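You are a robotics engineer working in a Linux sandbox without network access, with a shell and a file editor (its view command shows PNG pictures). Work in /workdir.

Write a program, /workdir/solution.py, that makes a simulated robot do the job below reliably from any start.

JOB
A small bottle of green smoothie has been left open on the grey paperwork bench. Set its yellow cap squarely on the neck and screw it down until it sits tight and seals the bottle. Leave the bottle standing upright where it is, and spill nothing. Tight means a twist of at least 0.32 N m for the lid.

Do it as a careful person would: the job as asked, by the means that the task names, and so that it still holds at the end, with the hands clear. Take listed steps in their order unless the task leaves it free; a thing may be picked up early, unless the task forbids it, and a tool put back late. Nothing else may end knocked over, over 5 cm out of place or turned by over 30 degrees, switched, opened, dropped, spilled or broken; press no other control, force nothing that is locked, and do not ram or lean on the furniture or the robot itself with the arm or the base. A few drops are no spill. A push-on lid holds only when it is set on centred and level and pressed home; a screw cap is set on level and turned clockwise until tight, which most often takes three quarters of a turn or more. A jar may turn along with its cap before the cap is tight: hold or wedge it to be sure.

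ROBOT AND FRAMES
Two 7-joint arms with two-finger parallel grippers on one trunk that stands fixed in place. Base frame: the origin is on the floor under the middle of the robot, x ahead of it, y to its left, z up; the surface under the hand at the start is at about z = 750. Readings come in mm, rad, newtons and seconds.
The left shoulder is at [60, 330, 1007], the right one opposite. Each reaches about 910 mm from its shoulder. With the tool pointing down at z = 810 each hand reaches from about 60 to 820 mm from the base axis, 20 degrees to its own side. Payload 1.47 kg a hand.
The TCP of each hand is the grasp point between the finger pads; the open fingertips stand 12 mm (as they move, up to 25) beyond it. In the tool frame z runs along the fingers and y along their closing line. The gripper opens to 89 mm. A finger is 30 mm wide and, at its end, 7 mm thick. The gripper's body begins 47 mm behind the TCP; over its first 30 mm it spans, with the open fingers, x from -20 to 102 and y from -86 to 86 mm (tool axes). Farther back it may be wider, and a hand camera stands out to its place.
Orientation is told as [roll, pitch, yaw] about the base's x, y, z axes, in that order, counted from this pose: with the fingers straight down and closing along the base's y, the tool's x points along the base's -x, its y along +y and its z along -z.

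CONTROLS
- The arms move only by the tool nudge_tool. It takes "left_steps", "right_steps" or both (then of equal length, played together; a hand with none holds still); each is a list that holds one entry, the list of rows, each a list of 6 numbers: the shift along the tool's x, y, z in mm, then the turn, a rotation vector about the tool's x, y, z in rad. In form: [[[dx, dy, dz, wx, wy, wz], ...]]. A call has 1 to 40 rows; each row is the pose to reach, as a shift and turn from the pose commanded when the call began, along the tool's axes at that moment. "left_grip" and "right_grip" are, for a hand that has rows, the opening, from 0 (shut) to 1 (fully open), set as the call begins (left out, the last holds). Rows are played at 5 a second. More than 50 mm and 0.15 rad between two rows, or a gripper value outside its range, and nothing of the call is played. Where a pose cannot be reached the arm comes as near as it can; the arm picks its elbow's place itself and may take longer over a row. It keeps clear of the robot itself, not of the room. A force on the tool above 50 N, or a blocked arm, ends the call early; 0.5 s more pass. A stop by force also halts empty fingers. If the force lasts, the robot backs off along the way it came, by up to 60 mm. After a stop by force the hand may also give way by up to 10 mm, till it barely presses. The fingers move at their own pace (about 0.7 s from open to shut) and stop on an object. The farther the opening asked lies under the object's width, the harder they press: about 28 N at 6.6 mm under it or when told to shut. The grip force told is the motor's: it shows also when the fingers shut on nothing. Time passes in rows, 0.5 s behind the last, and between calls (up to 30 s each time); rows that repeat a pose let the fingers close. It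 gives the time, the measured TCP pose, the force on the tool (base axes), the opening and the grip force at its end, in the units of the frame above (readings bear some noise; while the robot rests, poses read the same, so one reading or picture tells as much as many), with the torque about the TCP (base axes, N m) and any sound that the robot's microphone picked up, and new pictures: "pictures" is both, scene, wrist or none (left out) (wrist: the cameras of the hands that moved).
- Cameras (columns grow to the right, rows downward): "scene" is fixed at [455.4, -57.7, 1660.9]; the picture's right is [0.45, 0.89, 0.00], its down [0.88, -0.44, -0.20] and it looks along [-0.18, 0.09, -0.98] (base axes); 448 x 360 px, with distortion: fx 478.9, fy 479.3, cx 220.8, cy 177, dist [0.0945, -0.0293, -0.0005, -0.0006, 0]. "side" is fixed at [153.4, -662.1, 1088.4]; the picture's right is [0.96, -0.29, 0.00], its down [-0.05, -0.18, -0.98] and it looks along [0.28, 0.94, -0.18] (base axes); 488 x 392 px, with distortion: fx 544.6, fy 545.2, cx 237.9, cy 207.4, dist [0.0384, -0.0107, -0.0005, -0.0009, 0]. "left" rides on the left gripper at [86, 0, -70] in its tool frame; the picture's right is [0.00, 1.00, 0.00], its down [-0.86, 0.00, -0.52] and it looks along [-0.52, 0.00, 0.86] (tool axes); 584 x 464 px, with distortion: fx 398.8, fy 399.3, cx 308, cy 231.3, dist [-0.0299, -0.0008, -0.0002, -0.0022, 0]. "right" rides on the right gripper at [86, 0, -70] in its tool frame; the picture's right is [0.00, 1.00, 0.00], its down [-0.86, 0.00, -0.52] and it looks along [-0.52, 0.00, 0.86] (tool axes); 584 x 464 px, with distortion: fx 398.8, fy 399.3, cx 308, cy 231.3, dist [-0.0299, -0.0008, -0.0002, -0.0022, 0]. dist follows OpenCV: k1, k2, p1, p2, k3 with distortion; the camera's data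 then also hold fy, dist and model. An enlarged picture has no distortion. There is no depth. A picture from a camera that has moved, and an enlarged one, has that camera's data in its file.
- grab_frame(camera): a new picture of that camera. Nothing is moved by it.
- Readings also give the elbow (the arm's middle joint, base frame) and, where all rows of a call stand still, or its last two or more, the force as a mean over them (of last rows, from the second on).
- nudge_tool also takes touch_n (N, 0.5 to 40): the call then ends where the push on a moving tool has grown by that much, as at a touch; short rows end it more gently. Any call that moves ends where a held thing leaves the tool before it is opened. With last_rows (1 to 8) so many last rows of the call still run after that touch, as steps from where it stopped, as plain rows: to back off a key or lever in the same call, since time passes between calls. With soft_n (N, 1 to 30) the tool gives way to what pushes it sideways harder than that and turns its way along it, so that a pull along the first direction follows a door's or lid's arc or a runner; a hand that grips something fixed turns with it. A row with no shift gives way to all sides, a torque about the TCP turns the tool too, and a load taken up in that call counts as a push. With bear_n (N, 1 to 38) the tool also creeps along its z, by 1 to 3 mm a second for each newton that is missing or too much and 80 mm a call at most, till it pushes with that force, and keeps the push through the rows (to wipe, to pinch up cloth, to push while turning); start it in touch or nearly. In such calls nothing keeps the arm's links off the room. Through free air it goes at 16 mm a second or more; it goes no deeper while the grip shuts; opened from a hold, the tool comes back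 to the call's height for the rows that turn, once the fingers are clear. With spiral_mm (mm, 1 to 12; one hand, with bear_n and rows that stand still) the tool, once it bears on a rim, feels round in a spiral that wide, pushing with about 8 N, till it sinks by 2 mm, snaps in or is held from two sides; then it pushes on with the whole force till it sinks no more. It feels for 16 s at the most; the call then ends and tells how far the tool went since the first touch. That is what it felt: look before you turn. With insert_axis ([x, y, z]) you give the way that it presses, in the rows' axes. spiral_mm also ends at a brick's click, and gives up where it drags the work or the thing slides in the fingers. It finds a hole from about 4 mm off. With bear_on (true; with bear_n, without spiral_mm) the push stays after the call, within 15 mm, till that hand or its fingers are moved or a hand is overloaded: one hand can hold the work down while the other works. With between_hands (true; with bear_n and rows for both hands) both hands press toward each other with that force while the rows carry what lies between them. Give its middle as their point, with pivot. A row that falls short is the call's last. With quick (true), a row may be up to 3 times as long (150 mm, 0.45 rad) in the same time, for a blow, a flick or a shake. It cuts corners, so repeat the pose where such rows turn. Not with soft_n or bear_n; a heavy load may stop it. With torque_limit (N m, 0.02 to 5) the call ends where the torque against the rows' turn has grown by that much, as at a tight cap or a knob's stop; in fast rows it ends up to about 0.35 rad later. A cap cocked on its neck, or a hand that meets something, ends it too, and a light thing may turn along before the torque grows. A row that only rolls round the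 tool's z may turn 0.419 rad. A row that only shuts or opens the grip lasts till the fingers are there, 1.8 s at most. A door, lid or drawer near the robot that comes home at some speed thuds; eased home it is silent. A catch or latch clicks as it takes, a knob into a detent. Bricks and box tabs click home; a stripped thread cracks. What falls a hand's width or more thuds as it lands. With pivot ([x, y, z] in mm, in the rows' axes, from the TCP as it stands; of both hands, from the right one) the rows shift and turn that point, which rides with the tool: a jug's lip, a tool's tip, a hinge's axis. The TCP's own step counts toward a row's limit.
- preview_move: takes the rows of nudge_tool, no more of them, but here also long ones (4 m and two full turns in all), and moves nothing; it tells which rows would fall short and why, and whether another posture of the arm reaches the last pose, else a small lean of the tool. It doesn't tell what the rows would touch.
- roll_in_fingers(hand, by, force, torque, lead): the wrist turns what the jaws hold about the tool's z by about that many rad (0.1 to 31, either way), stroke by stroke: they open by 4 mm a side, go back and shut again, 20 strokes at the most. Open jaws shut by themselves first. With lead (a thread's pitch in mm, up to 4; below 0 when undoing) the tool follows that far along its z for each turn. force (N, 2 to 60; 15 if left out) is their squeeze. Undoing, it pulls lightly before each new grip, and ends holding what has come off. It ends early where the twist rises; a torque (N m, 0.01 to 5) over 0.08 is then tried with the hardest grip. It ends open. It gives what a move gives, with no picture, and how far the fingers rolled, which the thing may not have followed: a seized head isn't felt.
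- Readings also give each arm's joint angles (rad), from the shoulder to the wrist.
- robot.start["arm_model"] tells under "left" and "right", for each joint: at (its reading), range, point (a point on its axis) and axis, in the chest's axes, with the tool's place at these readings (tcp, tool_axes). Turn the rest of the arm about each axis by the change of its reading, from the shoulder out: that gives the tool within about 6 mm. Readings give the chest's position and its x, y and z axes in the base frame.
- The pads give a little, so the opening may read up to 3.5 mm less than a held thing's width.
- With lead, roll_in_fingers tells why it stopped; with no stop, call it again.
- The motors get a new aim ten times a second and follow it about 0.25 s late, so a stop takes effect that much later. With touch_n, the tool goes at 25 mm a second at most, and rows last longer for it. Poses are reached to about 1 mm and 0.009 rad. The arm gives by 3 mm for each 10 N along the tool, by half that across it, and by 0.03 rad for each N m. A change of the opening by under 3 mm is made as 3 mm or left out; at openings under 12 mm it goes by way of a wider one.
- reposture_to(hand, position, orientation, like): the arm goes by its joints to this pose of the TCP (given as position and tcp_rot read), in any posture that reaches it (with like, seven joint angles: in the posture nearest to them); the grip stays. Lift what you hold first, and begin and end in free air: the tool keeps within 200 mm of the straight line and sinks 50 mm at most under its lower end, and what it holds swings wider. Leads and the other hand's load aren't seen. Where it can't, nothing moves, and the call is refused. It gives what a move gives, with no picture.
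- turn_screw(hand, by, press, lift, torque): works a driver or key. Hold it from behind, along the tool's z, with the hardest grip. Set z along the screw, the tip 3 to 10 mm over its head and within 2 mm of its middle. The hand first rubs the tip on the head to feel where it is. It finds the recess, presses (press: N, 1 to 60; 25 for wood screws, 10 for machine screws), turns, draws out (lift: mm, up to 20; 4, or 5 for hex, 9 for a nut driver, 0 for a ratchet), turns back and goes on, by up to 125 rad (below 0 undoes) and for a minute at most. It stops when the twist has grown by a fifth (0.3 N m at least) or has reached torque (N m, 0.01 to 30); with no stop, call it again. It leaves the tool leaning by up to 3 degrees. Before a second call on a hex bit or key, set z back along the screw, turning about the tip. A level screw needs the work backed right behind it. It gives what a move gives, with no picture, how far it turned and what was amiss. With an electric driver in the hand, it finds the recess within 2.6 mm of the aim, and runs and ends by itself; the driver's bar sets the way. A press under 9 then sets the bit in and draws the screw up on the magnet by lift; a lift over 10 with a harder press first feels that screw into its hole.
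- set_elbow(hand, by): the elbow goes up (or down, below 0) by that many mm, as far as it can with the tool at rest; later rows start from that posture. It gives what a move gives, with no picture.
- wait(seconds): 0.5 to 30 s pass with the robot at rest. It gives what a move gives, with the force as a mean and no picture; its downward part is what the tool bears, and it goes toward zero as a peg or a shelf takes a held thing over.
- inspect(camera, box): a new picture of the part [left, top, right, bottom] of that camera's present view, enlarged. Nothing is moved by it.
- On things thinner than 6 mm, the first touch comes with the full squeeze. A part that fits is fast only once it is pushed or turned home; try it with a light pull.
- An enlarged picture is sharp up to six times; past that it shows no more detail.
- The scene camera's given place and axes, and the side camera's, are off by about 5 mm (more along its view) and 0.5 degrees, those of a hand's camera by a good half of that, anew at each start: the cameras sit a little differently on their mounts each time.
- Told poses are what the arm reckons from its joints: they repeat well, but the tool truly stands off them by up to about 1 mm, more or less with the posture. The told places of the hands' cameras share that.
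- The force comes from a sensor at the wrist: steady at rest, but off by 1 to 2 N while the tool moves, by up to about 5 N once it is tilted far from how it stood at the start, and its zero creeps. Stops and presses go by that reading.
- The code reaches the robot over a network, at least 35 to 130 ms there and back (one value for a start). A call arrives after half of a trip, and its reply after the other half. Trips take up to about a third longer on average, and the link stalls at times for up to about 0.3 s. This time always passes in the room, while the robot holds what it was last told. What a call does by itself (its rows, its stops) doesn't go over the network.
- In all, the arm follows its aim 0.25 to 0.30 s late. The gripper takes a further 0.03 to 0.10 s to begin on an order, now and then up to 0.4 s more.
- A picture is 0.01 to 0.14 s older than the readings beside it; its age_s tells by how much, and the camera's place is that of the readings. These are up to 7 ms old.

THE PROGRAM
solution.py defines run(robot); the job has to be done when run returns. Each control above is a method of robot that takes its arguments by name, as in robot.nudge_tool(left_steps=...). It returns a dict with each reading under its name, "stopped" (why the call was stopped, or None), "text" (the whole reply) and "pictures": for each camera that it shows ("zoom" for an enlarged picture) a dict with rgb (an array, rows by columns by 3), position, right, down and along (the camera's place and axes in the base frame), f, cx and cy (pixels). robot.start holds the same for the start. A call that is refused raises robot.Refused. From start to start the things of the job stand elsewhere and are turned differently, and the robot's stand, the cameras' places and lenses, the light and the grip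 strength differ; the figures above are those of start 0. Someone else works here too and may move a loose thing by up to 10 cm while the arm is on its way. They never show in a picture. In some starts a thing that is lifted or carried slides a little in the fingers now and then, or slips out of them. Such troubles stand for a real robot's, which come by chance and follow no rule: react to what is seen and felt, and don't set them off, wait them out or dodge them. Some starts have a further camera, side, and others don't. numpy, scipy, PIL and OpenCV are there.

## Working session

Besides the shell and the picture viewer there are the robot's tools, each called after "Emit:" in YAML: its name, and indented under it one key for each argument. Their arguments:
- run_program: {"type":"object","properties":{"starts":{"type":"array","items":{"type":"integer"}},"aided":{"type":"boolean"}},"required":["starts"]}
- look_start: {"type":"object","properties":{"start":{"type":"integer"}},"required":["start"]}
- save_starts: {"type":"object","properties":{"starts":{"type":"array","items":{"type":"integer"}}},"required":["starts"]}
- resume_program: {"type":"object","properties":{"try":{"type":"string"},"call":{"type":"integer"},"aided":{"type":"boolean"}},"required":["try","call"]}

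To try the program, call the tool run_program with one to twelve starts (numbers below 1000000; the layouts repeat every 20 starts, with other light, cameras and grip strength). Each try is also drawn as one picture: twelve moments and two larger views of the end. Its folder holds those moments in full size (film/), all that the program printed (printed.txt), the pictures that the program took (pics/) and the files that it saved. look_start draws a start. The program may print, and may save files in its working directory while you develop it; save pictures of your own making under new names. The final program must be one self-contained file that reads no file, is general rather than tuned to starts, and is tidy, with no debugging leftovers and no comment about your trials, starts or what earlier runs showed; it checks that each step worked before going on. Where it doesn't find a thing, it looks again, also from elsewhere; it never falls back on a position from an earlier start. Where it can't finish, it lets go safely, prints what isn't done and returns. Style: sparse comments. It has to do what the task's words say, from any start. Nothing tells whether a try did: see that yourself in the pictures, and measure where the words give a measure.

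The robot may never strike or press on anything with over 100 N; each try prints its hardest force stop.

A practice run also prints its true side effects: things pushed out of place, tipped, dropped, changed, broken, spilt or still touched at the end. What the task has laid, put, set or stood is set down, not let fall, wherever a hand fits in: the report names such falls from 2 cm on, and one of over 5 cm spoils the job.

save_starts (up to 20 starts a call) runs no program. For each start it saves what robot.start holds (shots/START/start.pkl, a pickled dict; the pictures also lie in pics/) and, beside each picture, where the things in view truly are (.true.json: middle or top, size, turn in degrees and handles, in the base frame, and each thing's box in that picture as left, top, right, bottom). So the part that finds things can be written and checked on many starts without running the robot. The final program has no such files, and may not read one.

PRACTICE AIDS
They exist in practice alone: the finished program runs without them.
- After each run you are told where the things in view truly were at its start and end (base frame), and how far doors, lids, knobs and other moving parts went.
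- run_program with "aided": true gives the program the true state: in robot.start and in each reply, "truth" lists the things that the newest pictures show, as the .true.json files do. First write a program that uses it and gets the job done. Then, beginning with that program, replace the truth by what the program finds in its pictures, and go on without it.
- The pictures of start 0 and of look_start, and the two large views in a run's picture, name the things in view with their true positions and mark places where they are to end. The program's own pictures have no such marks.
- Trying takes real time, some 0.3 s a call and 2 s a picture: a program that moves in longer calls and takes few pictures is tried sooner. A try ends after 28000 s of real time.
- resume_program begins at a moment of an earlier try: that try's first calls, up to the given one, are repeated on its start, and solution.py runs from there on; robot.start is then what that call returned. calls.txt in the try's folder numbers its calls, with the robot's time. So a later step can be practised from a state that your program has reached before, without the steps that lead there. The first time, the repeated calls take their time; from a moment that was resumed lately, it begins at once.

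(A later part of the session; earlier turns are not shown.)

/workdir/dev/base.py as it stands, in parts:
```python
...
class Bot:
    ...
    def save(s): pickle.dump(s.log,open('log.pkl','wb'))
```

View /workdir/dev/m56.png

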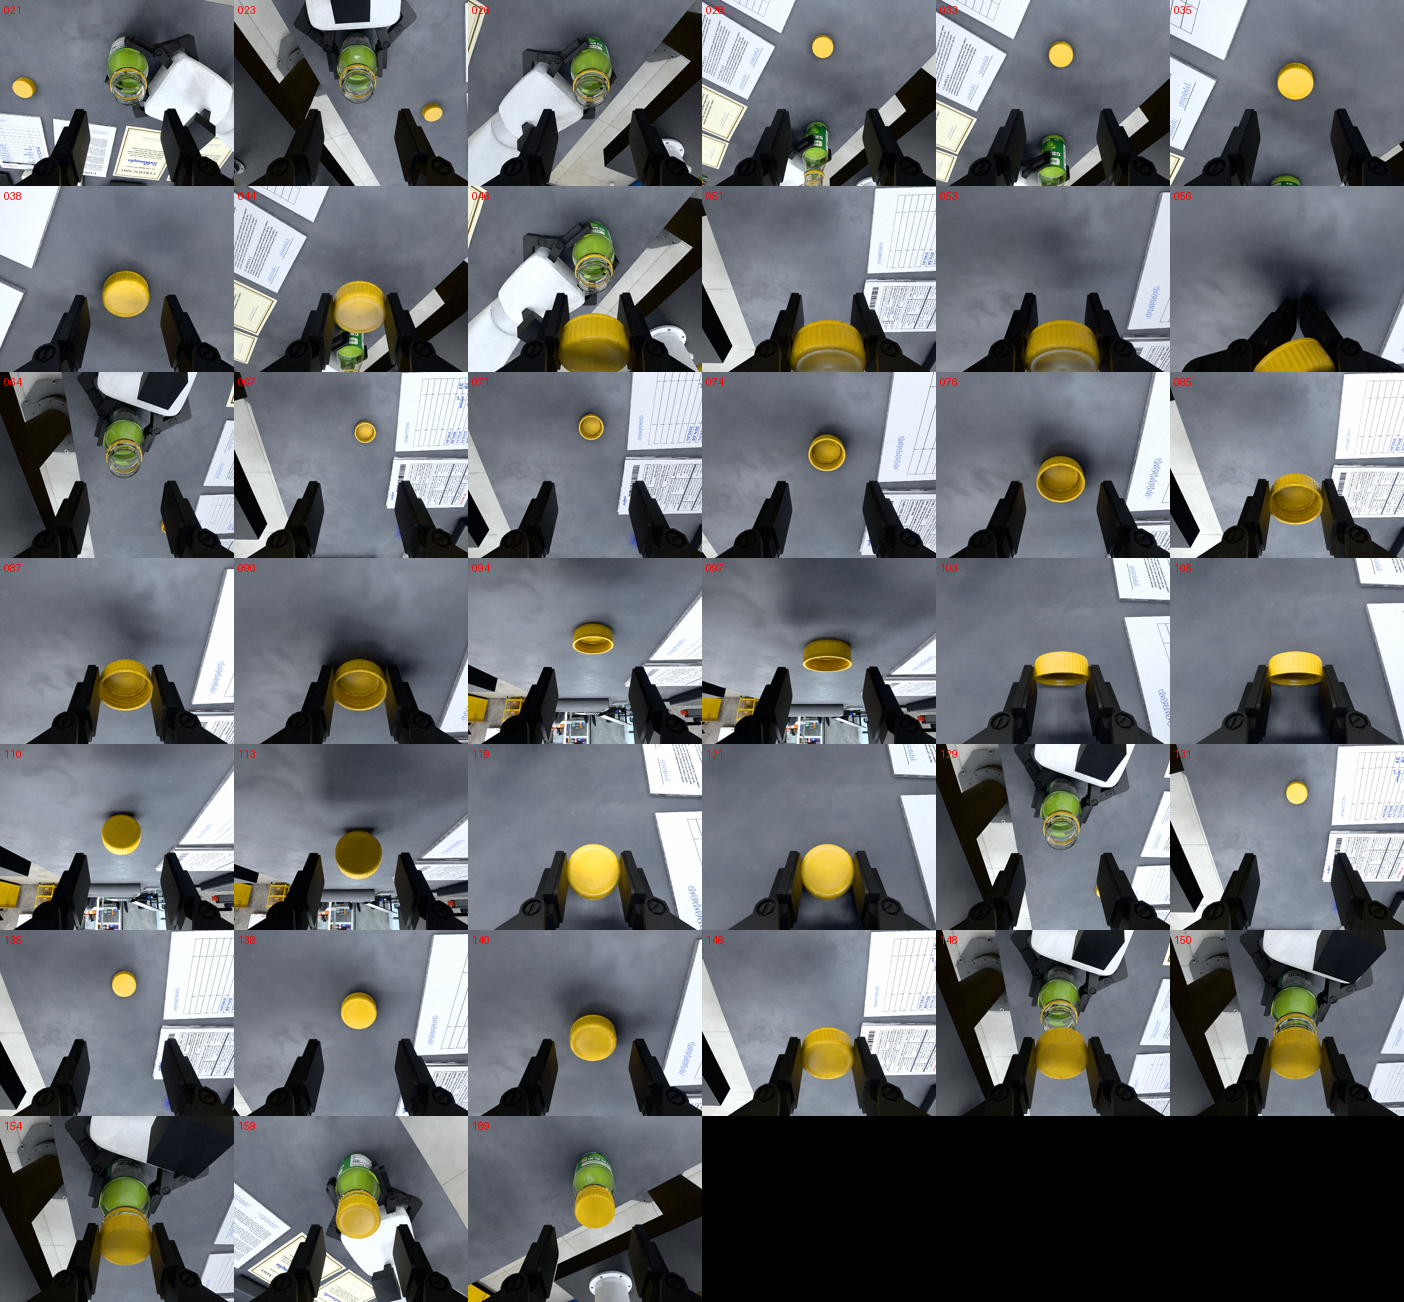

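```bash
cd /workdir; sed -n 330,972p solution.py
```

```text
        params, share = fit_outline(view, lambda p: rings(CAP_PROFILE, p[:3], unit(axis + p[3:] @ sideways)),
                                    np.r_[centre, 0, 0], np.array([20, 20, 20, sway, sway]), leeway)
        return Cap(params[:3], unit(axis + params[3:] @ sideways), share)

    level = max(fit(3, 1e-4), fit(12, 1e-4), key=lambda cap: cap.fit)
    if level.fit > 0.95:
        return level
    tilted = max(fit(3, 0.15), fit(12, 0.15), key=lambda cap: cap.fit)
    return tilted if tilted.fit > level.fit + 0.08 and tilted.axis @ axis < np.cos(0.06) else level


def measure_standing_cap(view, centre, axis):
    """The pose of a cap that stands on its edge about there."""
    axis = unit(at_height(axis, 0.0))
    fits = [fit_outline(view, lambda p: rings(CAP_PROFILE, p[:3], rot(p[3] * UP) @ axis), np.r_[centre, 0],
                        np.array([20, 20, 20, 0.3]), leeway) for leeway in (3, 12)]
    params, share = max(fits, key=lambda fit: fit[1])
    return Cap(params[:3], rot(params[3] * UP) @ axis, share)


def measure_loose_cap(view, place):
    """The pose of a cap that lies flat or stands on its edge near that place, or None."""
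    options = [measure_cap(view, place, axis) for axis in (UP, -UP)]
    if not any(option.fit > 0.9 and option.tilt < 0.15 for option in options):
        raised = view.slide(place, place[2] + CAP_RADIUS - CAP_HALF)
        options += [measure_standing_cap(view, raised, axis) for axis in rings([(1, 0)], 0, count=8)]
    cap = max(options, key=lambda option: option.fit - 0.1 * np.sin(2 * option.tilt) + 0.03 * option.upright)
    return cap if cap.fit > 0.55 and BENCH - 10 < cap.centre[2] < RIM_HEIGHT + 40 else None


def measure_cap_on_neck(view, collar):
    """The pose of a cap on the bottle. Once it is down, it shares one outline with the collar."""
    def both(centre):
        return np.vstack([rings(CAP_PROFILE, centre), rings(COLLAR_PROFILE, at_height(centre, COLLAR_HEIGHT))])

    guess = at_height(collar, SEATED_HEIGHT)
    centre, share = fit_outline(view, both, guess, np.full(3, 20.0), 3)
    alone = measure_cap(view, guess)
    return Cap(centre, UP, share) if share > alone.fit - 0.1 else alone


def tell_way_up(view, cap):
    """A flat cap with its axis set from the opening to the top. An open end shows a bright rim and a sharp edge."""
    up = cap.axis * np.sign(cap.axis[2])
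    upright, inverted = measure_cap(view, cap.centre, up), measure_cap(view, cap.centre, -up)
    face = rings([(radius, -CAP_HALF) for radius in (19.4, 16.0, 14.5)], inverted.centre, inverted.axis)
    rim, *inner = sample(view.rgb[..., :2].mean(2), view.project(face).reshape(3, -1, 2))
    contrast = np.median(1 - np.mean(inner, 0) / (rim + 1))
    return inverted if contrast + 0.5 * (inverted.fit - upright.fit) > 0.1 else upright


# ---------------------------------------------------------------- robot

class Link:
    """The robot and its newest readings."""

    def __init__(self, robot):
        self.robot = robot
        self.readings = dict(robot.start)

    def call(self, control, **arguments):
        try:
            reply = getattr(self.robot, control)(**arguments)
        except self.robot.Refused as refusal:
            raise Setback(f"{control} was refused: {refusal}") from None
        self.readings.update(reply)
        return reply

    def look(self, camera, offset=0.0):
        return View(self.call("grab_frame", camera=camera)["pictures"][camera], offset)


class Hand:
    def __init__(self, link, name):
        self.link, self.name = link, name
        self.camera_offset = np.zeros(3)

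    def read(self, key):
        return np.array(self.link.readings[f"{self.name}_{key}"])

    @property
    def position(self):
        return self.read("position")

    @property
    def axes(self):
        return Rotation.from_euler("xyz", self.read("tcp_rot")).as_matrix() @ DOWN

    @property
    def yaw(self):
        return np.arctan2(-self.axes[0, 1], self.axes[1, 1])

    @property
    def roll(self):
        return self.read("joint angles")[6]

    def look(self):
        return self.link.look(self.name, self.axes @ self.camera_offset)

    def play(self, rows, opening=None, **options):
        options[f"{self.name}_steps"] = [np.array(rows, float).tolist()]
        if opening is not None:
            options[f"{self.name}_grip"] = opening / FULL_OPENING
        return self.link.call("nudge_tool", **options)["stopped"]

    def way_to(self, position, axes):
        return np.r_[self.axes.T @ (position - self.position), rotvec(self.axes.T @ axes)]

    def reaches(self, spin, positions, axes):
        """Whether the hand, after that spin of its wrist, can go through these poses."""
        rows = np.vstack([np.outer([0.5, 1], [0, 0, 0, 0, 0, spin])] + [self.way_to(p, axes) for p in positions])
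        return "fall short" not in self.link.call("preview_move", **{f"{self.name}_steps": [rows.tolist()]})["text"]

    def go(self, position, axes=None, step=35.0, **options):
        """Go straight toward a pose, as far as the hand gets; gives why it was stopped."""
        way = self.way_to(position, self.axes if axes is None else axes)
        count = int(np.clip(np.ceil(max(np.linalg.norm(way[:3]) / step, np.linalg.norm(way[3:]) / 0.14)), 1, 40))
        return self.play(np.outer(np.arange(1, count + 1) / count, way), **options)

    def move(self, position, axes=None, **options):
        """Like go, but the pose has to be reached."""
        axes = self.axes if axes is None else axes
        stopped = self.go(position, axes, **options)
        rest = self.way_to(position, axes)
        if np.linalg.norm(rest[:3]) > 8 or np.linalg.norm(rest[3:]) > 0.06:
            raise Setback(f"the {self.name} hand did not get there ({stopped or 'it is blocked or out of reach'})")

    def shift(self, way, **options):
        self.move(self.position + way, **options)

    def touch_down(self, depth):
        self.go(self.position - depth * UP, step=2, touch_n=3)

    def spin(self, angle):
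        count = int(np.ceil(abs(angle) / 0.35))
        if count and self.play(np.outer(np.arange(1, count + 1) / count, [0, 0, 0, 0, 0, angle])):
            raise Setback(f"the {self.name} wrist was stopped")

    def face(self, yaw):
        roll = (self.roll + self.yaw - yaw + np.pi) % (2 * np.pi) - np.pi
        self.spin(np.clip(roll, -ROLL_LIMIT, ROLL_LIMIT) - self.roll)

    def grip(self, opening):
        self.play(np.zeros((3, 6)), opening)
        return self.read("width")


# ---------------------------------------------------------------- the job

class Job:
    def __init__(self, robot):
        self.link = Link(robot)
        self.left, self.right = Hand(self.link, "left"), Hand(self.link, "right")
        self.first_views = [View(picture) for picture in robot.start["pictures"].values()]
        self.bottle = None
        self.cap_place = None
        self.clearing = None
        self.displaced = np.zeros(3)
        self.left_level = False
        self.left_near = False
        self.bottle_held = False
        self.calibrated = False
        self.carrying = False
        self.grasp = None
        self.turned = 0.0
        self.crooked = False
        self.torque = None

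    def work(self):
        interrupted = False
        for _ in range(ATTEMPTS):
            try:
                if interrupted:
                    self.free_right()
                    interrupted = False
                if self.torque is None:
                    self.advance()
                if self.torque is not None:
                    return self.withdraw()
            except MISHAPS as setback:
                print(f"Setback: {setback}.")
                interrupted = True
        raise Hopeless("there were too many setbacks")

    def advance(self):
        """Carry the job on from the state that the cameras show."""
        if not self.bottle_held:
            self.hold_bottle()
        cap = self.inspect_neck()
        if cap is None or self.crooked or not self.is_seated(cap):
            if not self.fetch_cap(cap):
                return
            self.seat_cap()
        self.screw_cap()

    # ------------------------------------------------------------ searching

    def fresh_views(self):
        """Pictures from ever more places."""
        yield self.link.look("scene")
        self.park_left()
        yield self.link.look("scene")
        for y, yaw in SEARCH_POSES:
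            self.hover([380, y], TRAVEL_HEIGHT + 80, strict=False)
            self.right.face(yaw)
            yield self.right.look()
        yield self.link.look("scene")

    def find_bottle(self):
        sightings = [item for view in self.first_views for item in spot_bottle(view)] if self.bottle is None else []
        views = self.fresh_views()
        while not sightings:
            view = next(views, None)
            if view is None:
                raise Hopeless("the bottle is not to be seen")
            sightings = spot_bottle(view)
        self.bottle = max(sightings, key=lambda item: item[0])[1]

    def cap_sightings(self):
        if self.first_views:
            sightings = [item for view in self.first_views for item in spot_caps(view, self.bottle)]
            self.first_views = []
            self.cap_place = max(sightings, key=lambda item: item[0])[1] if sightings else None
        if self.cap_place is not None:
            yield self.cap_place
        for view in self.fresh_views():
            yield from (place for _, place in spot_caps(view, self.bottle)[:2])

    def find_cap(self):
        for place in self.cap_sightings():
            if place[1] > self.bottle[1] + 25:
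                self.park_left()
            self.hover(place, strict=False)
            x, y, _ = place - self.right.position
            if np.hypot(x, y) > 30:
                self.right.face(np.arctan2(y, x))
            view = self.right.look()
            for _, seen in spot_caps(view, self.bottle)[:3]:
                cap = measure_loose_cap(view, seen)
                if cap is not None and cap.centre[2] < BENCH + 60:
                    self.cap_place = cap.centre
                    if self.clearing is None:
                        self.clearing = cap.centre.copy()
                    return cap
        raise Hopeless("the cap is not to be seen")

    # ------------------------------------------------------------ the left hand

    def hold_bottle(self):
        self.retreat_left()
        if self.right.position[1] > -40 and self.bottle is not None:
            self.hover([380, -200])
        self.find_bottle()
        for _ in range(4):
            if self.approach_bottle():
                break
        else:
            raise Setback("the bottle keeps moving")
        self.left.grip(60)
        width = self.left.grip(0)
        collar = measure_collar(self.left.look(), self.bottle)
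        if not 47 < width < 60 or collar is None:
            raise Setback("the left hand does not hold the bottle")
        self.bottle, self.bottle_held = collar, True
        above = at_height(collar, CARRY_HEIGHT + 5)
        self.slide_bottle(within_reach(above) - above)

    def slide_bottle(self, way):
        """Slide the held bottle over the bench; it is put back when it is capped."""
        if np.linalg.norm(way) > 2:
            self.left.shift(way, step=4)
            self.bottle, self.displaced = self.bottle + way, self.displaced + way

    def approach_bottle(self):
        """Bring the open left hand round the bottle from the side; False if the bottle was not where it had been."""
        axes = pointing_level(np.radians(np.interp(self.bottle[0], [300, 500], [-118, -95])))
        ahead = unit(at_height(axes[:, 2], 0.0))
        self.retreat_left()
        self.fly_left(at_height(self.bottle, TRAVEL_HEIGHT) - 180 * ahead, axes)
        stages = [(180, TRAVEL_HEIGHT, 45), (160, HOLD_HEIGHT + 45, 20), (110, HOLD_HEIGHT + 20, 15),
                  (65, HOLD_HEIGHT, 11), (5, HOLD_HEIGHT, 11)]
        for standoff, height, leeway in stages:
            if height < TRAVEL_HEIGHT:
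                self.left_near = True
                target = at_height(self.bottle, height) - standoff * ahead
                self.left.move(target, axes, step=30 if standoff > 50 else 12)
            view = self.left.look()
            collar = measure_collar(view, self.bottle)
            for _, place in spot_bottle(view)[:1] if collar is None else []:
                collar = measure_collar(view, place)
                collar = place if collar is None and height == TRAVEL_HEIGHT else collar
            if collar is None:
                self.retreat_left()
                self.find_bottle()
                return False
            moved, self.bottle = gap(collar, self.bottle), collar
            if moved > leeway:
                return False
        self.left.move(at_height(self.bottle, HOLD_HEIGHT) - 5 * ahead, axes, step=5)
        return True

    def fly_left(self, position, axes):
        if self.left_level:
            self.left.move(position, axes)
        else:
            orientation = Rotation.from_matrix(axes @ DOWN).as_euler("xyz")
            self.link.call("reposture_to", hand="left", position=position.tolist(), orientation=orientation.tolist(),
                           like=SIDE_POSTURE)
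            self.left_level = True

    def retreat_left(self):
        if self.left_near:
            self.bottle_held = False
            self.left.grip(FULL_OPENING)
            self.left.shift(-110 * unit(at_height(self.left.axes[:, 2], 0.0)), step=20)
            self.left_near = False
            self.left.move(at_height(self.left.position, TRAVEL_HEIGHT))

    def park_left(self):
        self.retreat_left()
        if self.left.position[1] < 480:
            self.fly_left(np.array([420.0, 520.0, TRAVEL_HEIGHT + 30]), pointing_level(np.radians(-105)))

    # ------------------------------------------------------------ the right hand

    def hover(self, place, height=TRAVEL_HEIGHT, strict=True):
        """Bring the right hand, pointing down, over a place or as near to that as it reaches."""
        right = self.right
        if right.position[2] < CARRY_HEIGHT - 10:
            back = min(200, (CARRY_HEIGHT - right.position[2]) / -right.axes[2, 2])
            right.go(right.position - back * right.axes[:, 2])
        if right.axes[2, 2] > -0.99:
            raised = at_height(right.position, max(right.position[2], CARRY_HEIGHT))
            right.move(within_reach(raised), pointing_down(right.yaw))
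        if abs(right.roll) > 2.6 and gap(place, right.position) > 30:
            right.spin(np.clip(right.roll, -2.4, 2.4) - right.roll)
        (right.move if strict else right.go)(within_reach(at_height(place, height)), pointing_down(right.yaw))

    def free_right(self):
        """Empty the right hand without dropping anything, and take it up."""
        if self.carrying and self.right.read("width") > 30:
            self.put_in_clearing()
        self.carrying = False
        self.right.grip(CAP_OPENING)
        self.hover(self.right.position, strict=False)

    def inspect_neck(self):
        """Measure the neck from above; gives the cap if it lies there."""
        right = self.right
        self.hover(self.bottle, CARRY_HEIGHT + 5)
        if not self.calibrated:
            right.grip(CAP_OPENING)
            self.calibrate()
            return None
        view = right.look()
        mouth = view.region(view.outline(rings([(12, 0)], at_height(self.bottle, RIM_HEIGHT + 5))))
        if np.mean(view.yellow[mouth] > 0.28) > 0.5:
            cap = measure_cap_on_neck(view, self.bottle)
            if cap.fit > 0.45:
                return cap
        collar = measure_collar(view, self.bottle)
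        if collar is None:
            self.bottle_held = False
            raise Setback("the neck is not to be seen")
        self.bottle = view.slide(collar, COLLAR_HEIGHT)
        return None

    def calibrate(self):
        """Views of the collar from three sides tell its place and how the right camera sits on its mount."""
        right = self.right
        rolls = (-2.1, 0.0, 2.1) if right.roll < 0 else (2.1, 0.0, -2.1)
        sightings = []
        for roll in rolls:
            right.spin(roll - right.roll)
            view = right.look()
            collar = measure_collar(view, self.bottle)
            if collar is not None:
                sightings.append((view, collar, right.axes))
        if len(sightings) < 2:
            self.bottle_held = False
            raise Setback("the neck is not to be seen")
        height = np.mean([collar[2] for _, collar, _ in sightings])
        matrix = np.vstack([np.c_[np.eye(3)[:, :2], -axes] for _, _, axes in sightings])
        seen = np.concatenate([view.slide(collar, height) - COLLAR_HEIGHT * UP for view, collar, _ in sightings])
        solution = np.linalg.lstsq(matrix, seen, rcond=None)[0]
        if np.abs(matrix @ solution - seen).max() > 2.5:
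            raise Setback("the views of the neck disagree")
        self.bottle = at_height(solution, COLLAR_HEIGHT)
        right.camera_offset = right.camera_offset + solution[2:]
        self.calibrated = True

    def is_seated(self, cap):
        return gap(cap.centre, self.bottle) < 5 and cap.centre[2] < SEATED_HEIGHT + SEATED_LEEWAY and cap.tilt < 0.1

    def plan_grasp(self, cap):
        """The (spin, lean) at which the hovering right hand has room round the cap, or None."""
        right = self.right
        bottle = rings([(28 if z < LIQUID_HEIGHT + 20 else 22, z) for z in np.linspace(BENCH, RIM_HEIGHT, 16)],
                       at_height(self.bottle, 0.0), count=24)
        points = hand_points(self.left.position, self.left.axes)
        if cap.centre[2] < COLLAR_HEIGHT:
            points = np.vstack([points, bottle])
        if cap.on_edge:
            spins = right.yaw - np.arctan2(cap.axis[1], cap.axis[0]) + np.pi * np.arange(-3, 4)
        else:
            spins = np.arange(-60, 61) * 0.1
        options = []
        for spin in spins[np.abs(right.roll + spins) < ROLL_LIMIT]:
            for lean in GRASP_LEANS:
                axes = pointing_down(right.yaw - spin, lean)
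                position = cap.centre - axes @ grasp_point(cap, lean)
                room = clearance(position, axes, points)
                if room > 5:
                    options.append((abs(spin) + 60 * lean - min(room, 22), spin, lean, position, axes))
        for _, spin, lean, position, axes in sorted(options, key=lambda option: option[0])[:60]:
            start = position - min(APPROACH_STAGES[0], TRAVEL_HEIGHT - position[2]) * axes[:, 2]
            if right.reaches(spin, [start, position], axes):
                return spin, lean
        return None

    def fetch_cap(self, cap):
        """Pick the cap up. True if it is held ready for the neck, False if it had to be laid out anew first."""
        cap = cap or self.find_cap()
        self.hover(cap.centre)
        plan = self.plan_grasp(cap)
        if (plan is None or plan[1] > SLIGHT_LEAN) and self.left_near and cap.centre[2] < COLLAR_HEIGHT:
            self.park_left()
            plan = self.plan_grasp(cap)
        if plan is None:
            self.make_room(cap)
            return False
        spin, lean = plan
        yaw = self.right.yaw - spin
        self.right.spin(spin)
        cap = self.take(cap, yaw, lean)
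        if self.bottle_held and cap.upright and lean < SLIGHT_LEAN:
            return True
        self.put_in_clearing()
        if not cap.upright and not cap.on_edge:
            self.turn_over()
        return False

    def make_room(self, cap):
        if gap(cap.centre, self.bottle) > 110 or cap.centre[2] > COLLAR_HEIGHT or np.linalg.norm(self.displaced) > 100:
            raise Hopeless("the hand cannot get at the cap")
        if not self.bottle_held:
            self.hold_bottle()
        self.slide_bottle(np.array([0, -45 if cap.centre[1] > self.bottle[1] - 10 else 45, 0]))

    def take(self, cap, yaw, lean, stages=APPROACH_STAGES):
        """Go down onto the cap, looking at each stage, and grip it; gives the cap as it lay."""
        right, axes = self.right, pointing_down(yaw, lean)
        for back in stages:
            target = cap.centre - axes @ (grasp_point(cap, lean) + back * UP)
            if target[2] > TRAVEL_HEIGHT:
                continue
            right.move(target, axes, step=30, opening=CAP_OPENING, touch_n=8)
            view = right.look()
            seen = (measure_standing_cap if cap.on_edge else measure_cap)(view, cap.centre, cap.axis)
            if seen.fit < 0.45 or gap(seen.centre, cap.centre) > 12:
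                raise Setback("the cap is no longer where it was")
            if back == stages[-1] and not seen.on_edge:
                seen = tell_way_up(view, seen)
            cap = seen._replace(centre=at_height(seen.centre, max(seen.centre[2], BENCH + CAP_HALF)))
        right.go(cap.centre - axes @ grasp_point(cap, lean), axes, step=5, touch_n=6)
        width = right.grip(0)
        if not 36 < width < 45:
            raise Setback("the fingers missed the cap")
        self.carrying = True
        self.grasp = self.in_fingers(cap)
        return cap

    def in_fingers(self, cap):
        """A held cap's pose in the tool's frame; the fingers centre it and square it along their closing line."""
        axes, plane = self.right.axes, np.array([1.0, 0.0, 1.0])
        return Cap((cap.centre - self.right.position) @ axes * plane, unit(cap.axis @ axes * plane), cap.fit)

    def held_cap(self, view=None):
        """Where the cap is in the fingers now."""
        right = self.right
        if right.read("width") < 30:
            raise Setback("the cap slipped out of the fingers")
        seen = measure_cap(view or right.look(), right.position + right.axes @ self.grasp.centre,
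                           right.axes @ self.grasp.axis)
        now = self.in_fingers(seen)
        if seen.fit > 0.45:
            slid = np.abs(now.centre - self.grasp.centre) > 1.8
            tipped = now.axis @ self.grasp.axis < 0.997
            self.grasp = now if tipped else self.grasp._replace(centre=np.where(slid, now.centre, self.grasp.centre))
        return Cap(right.position + right.axes @ self.grasp.centre, right.axes @ self.grasp.axis, seen.fit)

    def set_down(self, place, axes):
        """Lower the held cap onto the bench with the hand at these axes, and let go."""
        right = self.right
        right.move(at_height(place, BENCH + 45) - axes @ self.grasp.centre, axes, step=30)
        self.held_cap()
        right.touch_down(45)
        cap = self.held_cap()
        right.grip(CAP_OPENING)
        self.carrying, self.cap_place = False, cap.centre
        right.shift(-30 * right.axes[:, 2], step=15)
        return cap

    def put_in_clearing(self):
        """Lay the held cap flat on the free bench to the right of the bottle."""
        right = self.right
        x, y, _ = self.bottle if self.clearing is None else self.clearing
        place = np.array([x, min(y, self.bottle[1] - 250), BENCH])
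        self.hover(right.position, CARRY_HEIGHT)
        self.hover(place, CARRY_HEIGHT)
        right.face(-np.pi / 2)
        self.held_cap()
        x, _, z = self.grasp.axis * np.sign(self.grasp.axis[2])
        lean = np.arctan2(x, z)
        if not LEAN_AWAY <= lean <= LEAN_TOWARD_CAMERA:
            lean = LEAN_TOWARD_CAMERA if 0 < lean < 0.9 else LEAN_AWAY
        self.set_down(place, pointing_down(right.yaw, lean))

    def turn_over(self):
        """Turn a cap in the clearing over in two quarter turns, standing it on its edge between them."""
        right = self.right
        yaw = right.yaw
        cap = Cap(at_height(self.cap_place, BENCH + CAP_HALF), -UP, 1.0)
        for _ in range(2):
            self.take(cap, yaw, LEAN_TOWARD_CAMERA, stages=(50, 20))
            right.shift(40 * UP)
            cap = self.set_down(cap.centre, pointing_down(yaw, LEAN_AWAY))

    def seat_cap(self):
        right = self.right
        self.hover(right.position, CARRY_HEIGHT)
        self.held_cap()
        for _ in range(2):
            self.hover(self.bottle, CARRY_HEIGHT)
            if self.feel_for_neck(self.aim_at_neck()):
                self.carrying, self.crooked, self.turned = False, False, 0.0
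                return
        self.calibrated = False
        raise Setback("the cap does not go onto the neck")

    def aim_at_neck(self):
        """Bring the held cap level to just above the rim; gives the hand's place for that."""
        right = self.right
        for above in (6, 4):
            view = right.look()
            cap = self.held_cap(view)
            if cap.fit < 0.45 or cap.tilt > SLIGHT_LEAN or abs(self.grasp.centre[0]) > 9 or self.grasp.centre[2] < 11:
                raise Setback("the cap sits badly in the fingers")
            if above == 6:
                collar = measure_collar(view, self.bottle, reach=6.0)
                self.bottle = self.bottle if collar is None else (self.bottle + view.slide(collar, COLLAR_HEIGHT)) / 2
            axes = rot(np.cross(cap.axis, UP)) @ right.axes
            aim = at_height(self.bottle, RIM_HEIGHT + CAP_HALF + above) - axes @ self.grasp.centre
            right.move(aim, axes, step=10)
        return aim

    def feel_for_neck(self, aim):
        """Touch down lightly at the aim, then round it, till the cap sinks over the rim; True if it did."""
        right, height = self.right, aim[2]
        for offset in FEEL_OFFSETS:
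            right.move(at_height(aim + right.axes[:, :2] @ offset, height))
            right.touch_down(self.held_height() - SEATED_HEIGHT + 3)
            if self.held_height() < SEATED_HEIGHT + SEATED_LEEWAY:
                return self.held_cap().centre[2] < SEATED_HEIGHT + SEATED_LEEWAY
            height = right.position[2] + 3
        return False

    def held_height(self):
        if self.right.read("width") < 30:
            raise Setback("the cap slipped out of the fingers")
        return (self.right.position + self.right.axes @ self.grasp.centre)[2]

    def regrip_on_neck(self):
        """Take the seated cap squarely, with the wrist wound back for a long stroke."""
        right = self.right
        right.grip(CAP_OPENING - 3)
        right.move(at_height(right.position, max(right.position[2], SEATED_HEIGHT + 50)), pointing_down(right.yaw))
        right.spin(-ROLL_LIMIT - right.roll)
        cap = measure_cap_on_neck(right.look(), self.bottle)
        if cap.fit < 0.45 or not self.is_seated(cap):
            raise Setback("the cap does not sit squarely on the neck")
        axes = pointing_down(right.yaw)
        right.move(cap.centre + (GRIP_DEPTH + 15) * UP, axes, step=10)
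        right.go(cap.centre + GRIP_DEPTH * UP, axes, step=5, touch_n=6)
        if not 36 < right.grip(0) < 45:
            raise Setback("the fingers missed the cap on the neck")

    def twist(self, angle):
        """Turn the cap clockwise under a light push; gives the torque about the neck."""
        stopped = self.right.play([[0, 0, 0, 0, 0, part * angle] for part in (0.5, 1, 1, 1)], bear_n=6)
        if stopped or self.right.read("width") < 30:
            raise Setback(f"the turning was cut short ({stopped or 'the cap left the fingers'})")
        self.turned += angle
        return float(self.right.read("wrist_torque")[2])

    def screw_cap(self):
        right = self.right
        self.regrip_on_neck()
        zero = self.twist(0.0)
        torques = [0.0]
        while torques[-1] < AIM_TORQUE and right.roll < ROLL_LIMIT:
            torques.append(self.twist(0.3 if torques[-1] < FREE_TORQUE else 0.08) - zero)
            if torques[-1] > 1.5 * FREE_TORQUE and self.turned < LEAST_TURN:
                self.crooked = True
                right.spin(-ROLL_LIMIT - right.roll)
                raise Setback("the cap binds too early")
            if torques[-2] > FREE_TORQUE and torques[-1] < torques[-2] + 0.02:
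                break  # one of the grips is slipping
        if max(torques) < ENOUGH_TORQUE:
            raise Setback("the cap is not tight yet")
        self.torque = max(torques)

    def withdraw(self):
        """Take both hands away; True if the capped bottle is then seen to stand as it did."""
        self.right.grip(CAP_OPENING)
        self.hover(self.bottle - self.displaced, CARRY_HEIGHT)
        if self.bottle_held:
            self.slide_bottle(-self.displaced)
        self.retreat_left()
        cap = measure_cap_on_neck(self.right.look(), self.bottle)
        self.hover(self.bottle - [0, 120, 0], TRAVEL_HEIGHT + 50)
        return cap.fit > 0.45 and cap.tilt < 0.1 and gap(cap.centre, self.bottle) < 20

    def let_go(self):
        for release in (self.free_right, self.retreat_left):
            try:
                release()
            except MISHAPS as setback:
                print(f"Setback: {setback}.")


def run(robot):
    job = Job(robot)
    try:
        standing = job.work()
    except Hopeless as reason:
        job.let_go()
        undone = "the cap is not screwed tight" if job.torque is None else "the hands are not clear of the bottle"
        print(f"Not done: {undone}, as {reason}.")
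        return
    print(f"The cap is screwed tight at {job.torque:.2f} N m.")
    if not standing:
        print("Not confirmed: the last picture does not show the capped bottle upright in its place.")
```

```bash
cd /workdir; python3 - <<'E'
from PIL import Image, ImageDraw
im=Image.new('RGB',(584*2,464*2))
for i,n in enumerate(['044','046','053','056']):
    t=Image.open(f'runs/030_start56/pics/{n}_right.png').convert('RGB')
    ImageDraw.Draw(t).text((4,4),n,fill=(255,0,0))
    im.paste(t,((i%2)*584,(i//2)*464))
im.save('dev/m56b.png')
E
for n in 038 044 046 051 053 056; do echo $n; cat runs/030_start56/pics/${n}_right.json | tr -d '\n ' | cut -c1-330; echo; done; sed -n 1,75p solution.py; cat dev/build.sh; ls dev
```

```text
038
{"position":[537.3,-83.4,867.9],"right":[-0.8425,-0.5388,-0.0006],"down":[-0.4613,0.7209,0.5172],"along":[-0.2783,0.436,-0.8559],"f":398.8,"cx":308.0,"cy":231.3,"fy":399.3,"dist":[-0.0299,-0.0008,-0.0002,-0.0022,0],"model":"radial","age_s":0.038}

044
{"position":[537.0,-81.7,1030.1],"right":[-0.8423,-0.539,-0.0003],"down":[-0.4612,0.7201,0.5185],"along":[-0.2793,0.4369,-0.8551],"f":398.8,"cx":308.0,"cy":231.3,"fy":399.3,"dist":[-0.0299,-0.0008,-0.0002,-0.0022,0],"model":"radial","age_s":0.037}

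046
{"position":[434.0,111.6,1030.3],"right":[-0.842,-0.5395,-0.0005],"down":[-0.4617,0.7201,0.518],"along":[-0.2791,0.4364,-0.8554],"f":398.8,"cx":308.0,"cy":231.3,"fy":399.3,"dist":[-0.0299,-0.0008,-0.0002,-0.0022,0],"model":"radial","age_s":0.043}

051
{"position":[491.7,19.6,1029.6],"right":[1.0,-0.0063,0.0006],"down":[-0.0057,-0.8583,0.5131],"along":[-0.0027,-0.5131,-0.8583],"f":398.8,"cx":308.0,"cy":231.3,"fy":399.3,"dist":[-0.0299,-0.0008,-0.0002,-0.0022,0],"model":"radial","age_s":0.025}

053
{"position":[490.7,19.4,885.1],"right":[1.0,-0.003,0.0048],"down":[-0.005,-0.8546,0.5193],"along":[0.0025,-0.5193,-0.8546],"f":398.8,"cx":308.0,"cy":231.3,"fy":399.3,"dist":[-0.0299,-0.0008,-0.0002,-0.0022,0],"model":"radial","age_s":0.043}

056
{"position":[491.1,18.7,840.3],"right":[1.0,-0.0038,0.0043],"down":[-0.0055,-0.8547,0.5191],"along":[0.0017,-0.5191,-0.8547],"f":398.8,"cx":308.0,"cy":231.3,"fy":399.3,"dist":[-0.0299,-0.0008,-0.0002,-0.0022,0],"model":"radial","age_s":0.029}

"""Screw the yellow cap onto the smoothie bottle: the left hand holds the bottle, the right one works the cap."""

from typing import NamedTuple

import cv2
import numpy as np
from scipy.optimize import least_squares
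from scipy.spatial.transform import Rotation

UP = np.array([0.0, 0.0, 1.0])
DOWN = np.diag([-1.0, 1.0, -1.0])

# Lengths are in mm. A profile lists (radius, height) about the middle of a round part.
BENCH = 750.0
CAP_RADIUS, CAP_HALF = 20.5, 7.7
CAP_PROFILE = [(20.5, -7.7), (19.85, 4.8), (19.05, 6.6), (17.2, 7.4)]
COLLAR_PROFILE = [(20.1, -2.2), (20.1, 2.2)]
BODY_PROFILE = [(28.0, -46.0), (28.0, 46.0)]
BODY_HEIGHT = BENCH + 46
HOLD_HEIGHT = BENCH + 70
LIQUID_HEIGHT = BENCH + 92
COLLAR_HEIGHT = BENCH + 133
RIM_HEIGHT = BENCH + 148
SEATED_HEIGHT, SEATED_LEEWAY = BENCH + 147, 4.5
CARRY_HEIGHT = BENCH + 210
TRAVEL_HEIGHT = BENCH + 240

FULL_OPENING, CAP_OPENING = 89.0, 56.0
FINGER_REACH, FINGER_HALF = 24.5, 15.0
GRIP_DEPTH = 19.8
# Fingers, linkage, body, wrist, camera and the block opposite it, as (low corner, high corner) in the tool's frame.
HAND_BOXES = np.array([
    [[-15, -40, -25], [15, -20, 22]],
    [[-15, 20, -25], [15, 40, 22]],
    [[-20, -70, -80], [20, 70, -15]],
    [[-33, -47, -170], [33, 47, -47]],
    [[-48, -48, -320], [48, 48, -170]],
    [[0, -20, -115], [115, 20, -58]],
    [[-56, -18, -123], [0, 18, -82]],
], float)
RIGHT_SHOULDER, ARM_LENGTH, WRIST_LINK, HAND_LENGTH = np.array([60.0, -330.0, 1007.0]), 640.0, 60.0, 270.0
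APPROACH_STAGES = (170, 70, 20)
SIDE_POSTURE = [0.0, 0.6, 0.0, 2.25, 1.45, 1.5, -2.85]
SEARCH_POSES = [(-150, 1.0), (100, 0.0), (200, 1.6), (150, -1.6), (-100, -1.6), (-350, 0.0)]  # (y, yaw)
ROLL_LIMIT = 2.8
GRASP_LEANS, SLIGHT_LEAN = (0.0, 0.15, 0.35, 0.55), 0.25
LEAN_TOWARD_CAMERA, LEAN_AWAY = np.radians(35), np.radians(-55)
# Where to feel for the neck, along the tool's x and y. The fingers centre the cap along y, so x is searched wider.
FEEL_OFFSETS = sorted(((1.3 * i + 0.65 * (j % 2), 1.1 * j) for i in range(-3, 4) for j in range(-2, 3)),
                      key=lambda offset: np.hypot(offset[0], 1.5 * offset[1]))[:25]

FREE_TORQUE, ENOUGH_TORQUE, AIM_TORQUE = 0.2, 0.38, 0.48
LEAST_TURN = 2.4
ATTEMPTS = 20


class Setback(Exception):
    """A step did not work; the job goes on from a fresh look."""


class Hopeless(Exception):
    """The job cannot be finished."""


MISHAPS = (Setback, ArithmeticError, ValueError, cv2.error)


class Cap(NamedTuple):
    centre: np.ndarray
    axis: np.ndarray
    fit: float

    @property
    def tilt(self):
        return np.arccos(min(1.0, abs(self.axis[2])))
#!/bin/bash
# build.sh final | debug [extra.py]
cd /workdir
if [ "$1" = final ]; then grep -v '#D$' dev/main.py | python3 -c "
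import sys,re
t=sys.stdin.read(); t=re.sub(r'\n\n\n+(?=UP = )','\n\n',t); open('solution.py','w').write(t)"
else cat dev/main.py $2 > solution.py; fi
python3 -m py_compile solution.py && wc -l solution.py
a1.py
base.py
build.sh
e1.py
e2.py
e3.py
e4.py
e5.py
e6.py
final_a.py
final_b.py
k2.py
kin.py
layouts.py
lp.py
m.png
m56.png
m56b.png
m_left.png
m_right.png
m_scene.png
m_side.png
main.py
main_v1.py
mont.py
sm.sh
t1.py
t2.py
t3.py
t4.py
t5.py
t6.py
t7.py
t8.py
t9.py
v0.py
v1.py
v2.py
v3.py
v4.py
v5.py
v6.py
v7.py
vis.py
x1.py
x2.py
x3.py
x4.py
x5.py
x6.py
x7.py
z.png
```

View /workdir/dev/m56b.png

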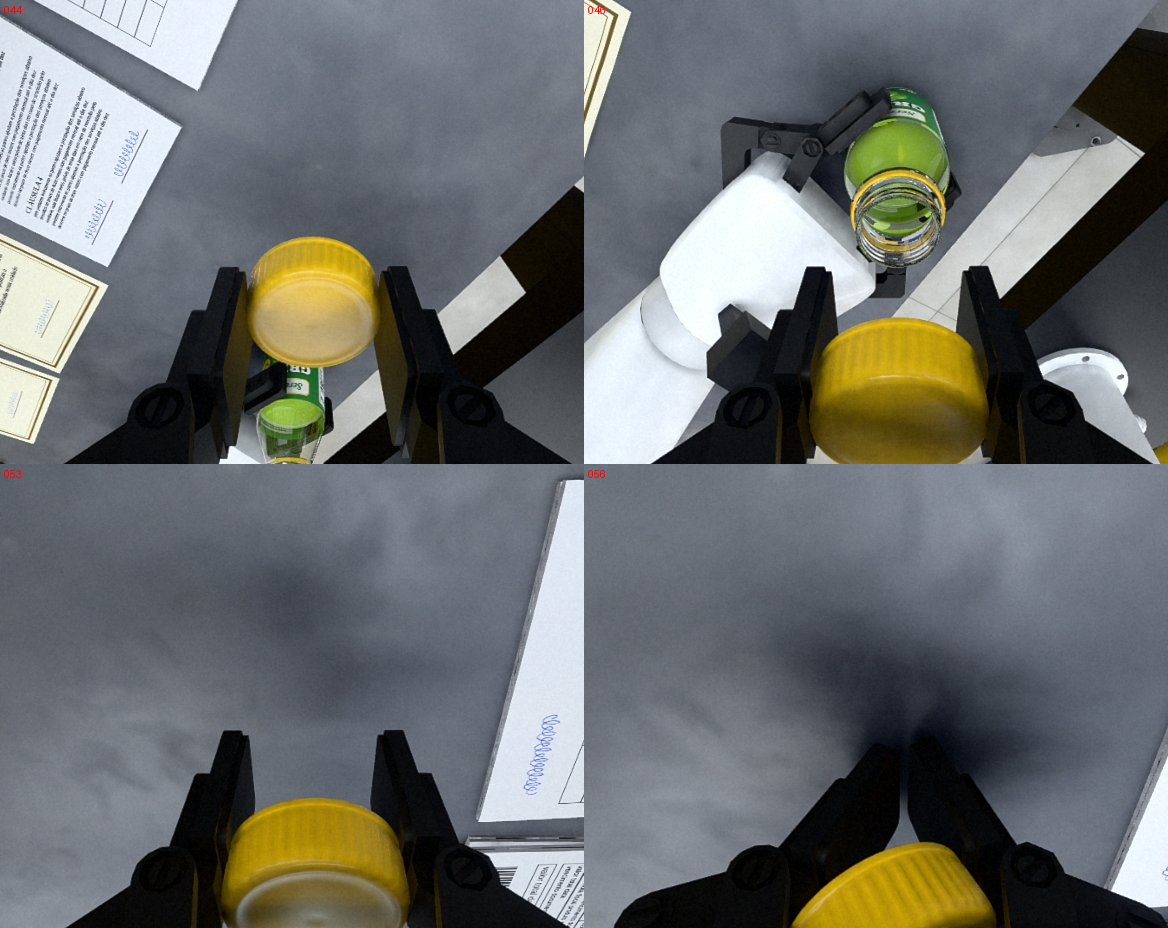

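```bash
cd /workdir; cat > solution.py <<'E'
import numpy as np
def show(tag, r):
    lid = [t for t in r.get("truth", []) if "lid" in str(t.get("name", t))]
    print(tag, np.round(r["right_position"], 1), "w", r["right_width"], "F", r["right_contact_force"], r.get("stopped"), str(lid)[:260])
def run(robot):
    show("begin", robot.grab_frame(camera="right"))
    for i in range(5):
        r = robot.nudge_tool(right_steps=[[[0, 0, 2.0 * k, 0, 0, 0] for k in range(1, 6 if i < 3 else 4)]], touch_n=3, pictures="wrist")
        show(f"down{i}", r)
    r = robot.nudge_tool(right_steps=[[[0, 0, 2.0 * k, 0, 0, 0] for k in range(1, 4)]], touch_n=3, pictures="wrist")
    show("touch", r)
    r = robot.nudge_tool(right_steps=[[[0] * 6] * 3], right_grip=56 / 89, pictures="wrist")
    show("open", r)
E
```

```text
(no output)
```

Emit:
resume_program:
  try: "030_start56"
  call: 45
  aided: true

```text
start 56: the program crashed; ended at 56 s after 1 calls; force stops 0; side effects: smoothie bottle is still touched; smoothie bottle/cap is still touched; picture: runs/031_start56/film.png
truly, at the start (base frame, mm): smoothie bottle middle [386.0, 184.0, 824.0], turned 46.0 degrees; lid middle [490.0, -10.0, 757.0], turned -180.0 degrees; set of order forms middle [675.0, -60.0, 752.0], turned -88.0 degrees; set of invoices middle [675.0, -230.0, 756.0], turned -90.0 degrees; set of invoices middle [675.0, -230.0, 752.0], turned -92.0 degrees; set of contract pages middle [675.0, 110.0, 752.0], turned -92.0 degrees; printing calculator power switch middle [809.0, -37.0, 787.0], turned to -12.0 degrees (shut -12.0, open 12.0); training certificate middle [675.0, 445.0, 750.0], its own corners [[568.0, 517.0, 750.0], [572.0, 369.0, 750.0], [782.0, 373.0, 750.0], [778.0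, 521.0, 751.0]], 100% lying open; printing calculator total key middle [805.0, 60.0, 785.0], slid to -0.0 (shut 0.0, open 2.0); printing calculator plus key middle [830.0, 10.0, 785.0], slid to -0.0 (shut 0.0, open 2.0); printing calculator zero key middle [805.0, 85.0, 785.0], slid to -0.0 (shut 0.0, open 2.0); printing calculator three key middle [830.0, 35.0, 785.0], slid to -0.0 (shut 0.0, open 2.0); printing calculator two key middle [830.0, 60.0, 785.0], slid to -0.0 (shut 0.0, open 2.0); printing calculator times key middle [855.0, 10.0, 785.0], slid to -0.0 (shut 0.0, open 2.0); training certificate middle [675.0, 280.0, 750.0], its own corners [[574.0, 359.0, 751.0], [567.0, 211.0, 750.0], [776.0, 201.0, 750.0], [783.0, 349.0, 750.0]], 100% lying open; pencil middle [672.0, 590.0, 753.0], turned -179.0 degrees
truly, at the end (base frame, mm): smoothie bottle middle [387.0, 183.0, 824.0], turned 47.0 degrees; lid middle [491.0, -66.0, 833.0], turned -39.0 degrees; set of order forms middle [675.0, -60.0, 752.0], turned -88.0 degrees; set of invoices middle [675.0, -230.0, 756.0], turned -90.0 degrees; set of invoices middle [675.0, -230.0, 752.0], turned -92.0 degrees; set of contract pages middle [675.0, 110.0, 752.0], turned -92.0 degrees; training certificate middle [675.0, 280.0, 750.0], its own corners [[574.0, 359.0, 751.0], [567.0, 211.0, 750.0], [776.0, 201.0, 750.0], [783.0, 349.0, 750.0]], 100% lying open; printing calculator power switch middle [809.0, -37.0, 787.0], turned to -12.0 degrees (shut -12.0, open 12.0); printing calculator total key middle [805.0, 60.0, 785.0], slid to -0.0 (shut 0.0, open 2.0); printing calculator plus key middle [830.0, 10.0, 785.0], slid to -0.0 (shut 0.0, open 2.0); printing calculator zero key middle [805.0, 85.0,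 785.0], slid to -0.0 (shut 0.0, open 2.0); printing calculator three key middle [830.0, 35.0, 785.0], slid to -0.0 (shut 0.0, open 2.0); printing calculator two key middle [830.0, 60.0, 785.0], slid to -0.0 (shut 0.0, open 2.0); printing calculator times key middle [855.0, 10.0, 785.0], slid to -0.0 (shut 0.0, open 2.0); printing calculator six key middle [855.0, 35.0, 785.0], slid to -0.0 (shut 0.0, open 2.0); training certificate middle [675.0, 445.0, 750.0], its own corners [[568.0, 517.0, 750.0], [572.0, 369.0, 750.0], [782.0, 373.0, 750.0], [778.0, 521.0, 751.0]], 100% lying open
truly, parts that move: printing calculator power switch turns from -12 (shut) to 12 (open) degrees: -12 at the start, -12 to -12 on the way, -12 at the end; printing calculator total key slides from 0 (shut) to 2 (open) mm: -0 at the start, -0 to -0 on the way, -0 at the end; printing calculator plus key slides from 0 (shut) to 2 (open) mm: -0 at the start, -0 to -0 on the way, -0 at the end; printing calculator zero key slides from 0 (shut) to 2 (open) mm: -0 at the start, -0 to -0 on the way, -0 at the end; printing calculator three key slides from 0 (shut) to 2 (open) mm: -0 at the start, -0 to -0 on the way, -0 at the end; printing calculator two key slides from 0 (shut) to 2 (open) mm: -0 at the start, -0 to -0 on the way, -0 at the end; printing calculator times key slides from 0 (shut) to 2 (open) mm: -0 at the start, -0 to -0 on the way, -0 at the end; printing calculator one key slides from 0 (shut) to 2 (open) mm: -0 at the start, -0 to -0 on the way, -0 at the end
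Traceback (most recent call last):
  File "solution.py", line 6, in run
    show("begin", robot.grab_frame(camera="right"))
    ~~~~^^^^^^^^^^^^^^^^^^^^^^^^^^^^^^^^^^^^^^^^^^^
  File "solution.py", line 4, in show
    print(tag, np.round(r["right_position"], 1), "w", r["right_width"], "F", r["right_contact_force"], r.get("stopped"), str(lid)[:260])
                        ~^^^^^^^^^^^^^^^^^^
KeyError: 'right_position'
```

```bash
cd /workdir; cat > dev/p1.py <<'E'
import numpy as np
def show(tag, r):
    lid = [t for t in r.get("truth", []) if str(t.get("name", "")) == "lid"]
    lid = {k: v for k, v in lid[0].items() if k not in ("box", "name", "size")} if lid else None
    print(tag, np.round(r["right_position"], 1), "w", r["right_width"], "F", r["right_contact_force"], r.get("stopped"), str(lid)[:200])
def run(robot):
    for i in range(5):
        r = robot.nudge_tool(right_steps=[[[0, 0, 2.0 * k, 0, 0, 0] for k in range(1, 6 if i < 3 else 4)]], touch_n=3, pictures="wrist")
        show(f"down{i}", r)
    r = robot.nudge_tool(right_steps=[[[0, 0, 2.0 * k, 0, 0, 0] for k in range(1, 3)]], touch_n=3, pictures="wrist")
    show("touch", r)
    r = robot.nudge_tool(right_steps=[[[0] * 6] * 3], right_grip=56 / 89, pictures="wrist")
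    show("open", r)
E
cp dev/p1.py solution.py
```

```text
(no output)
```

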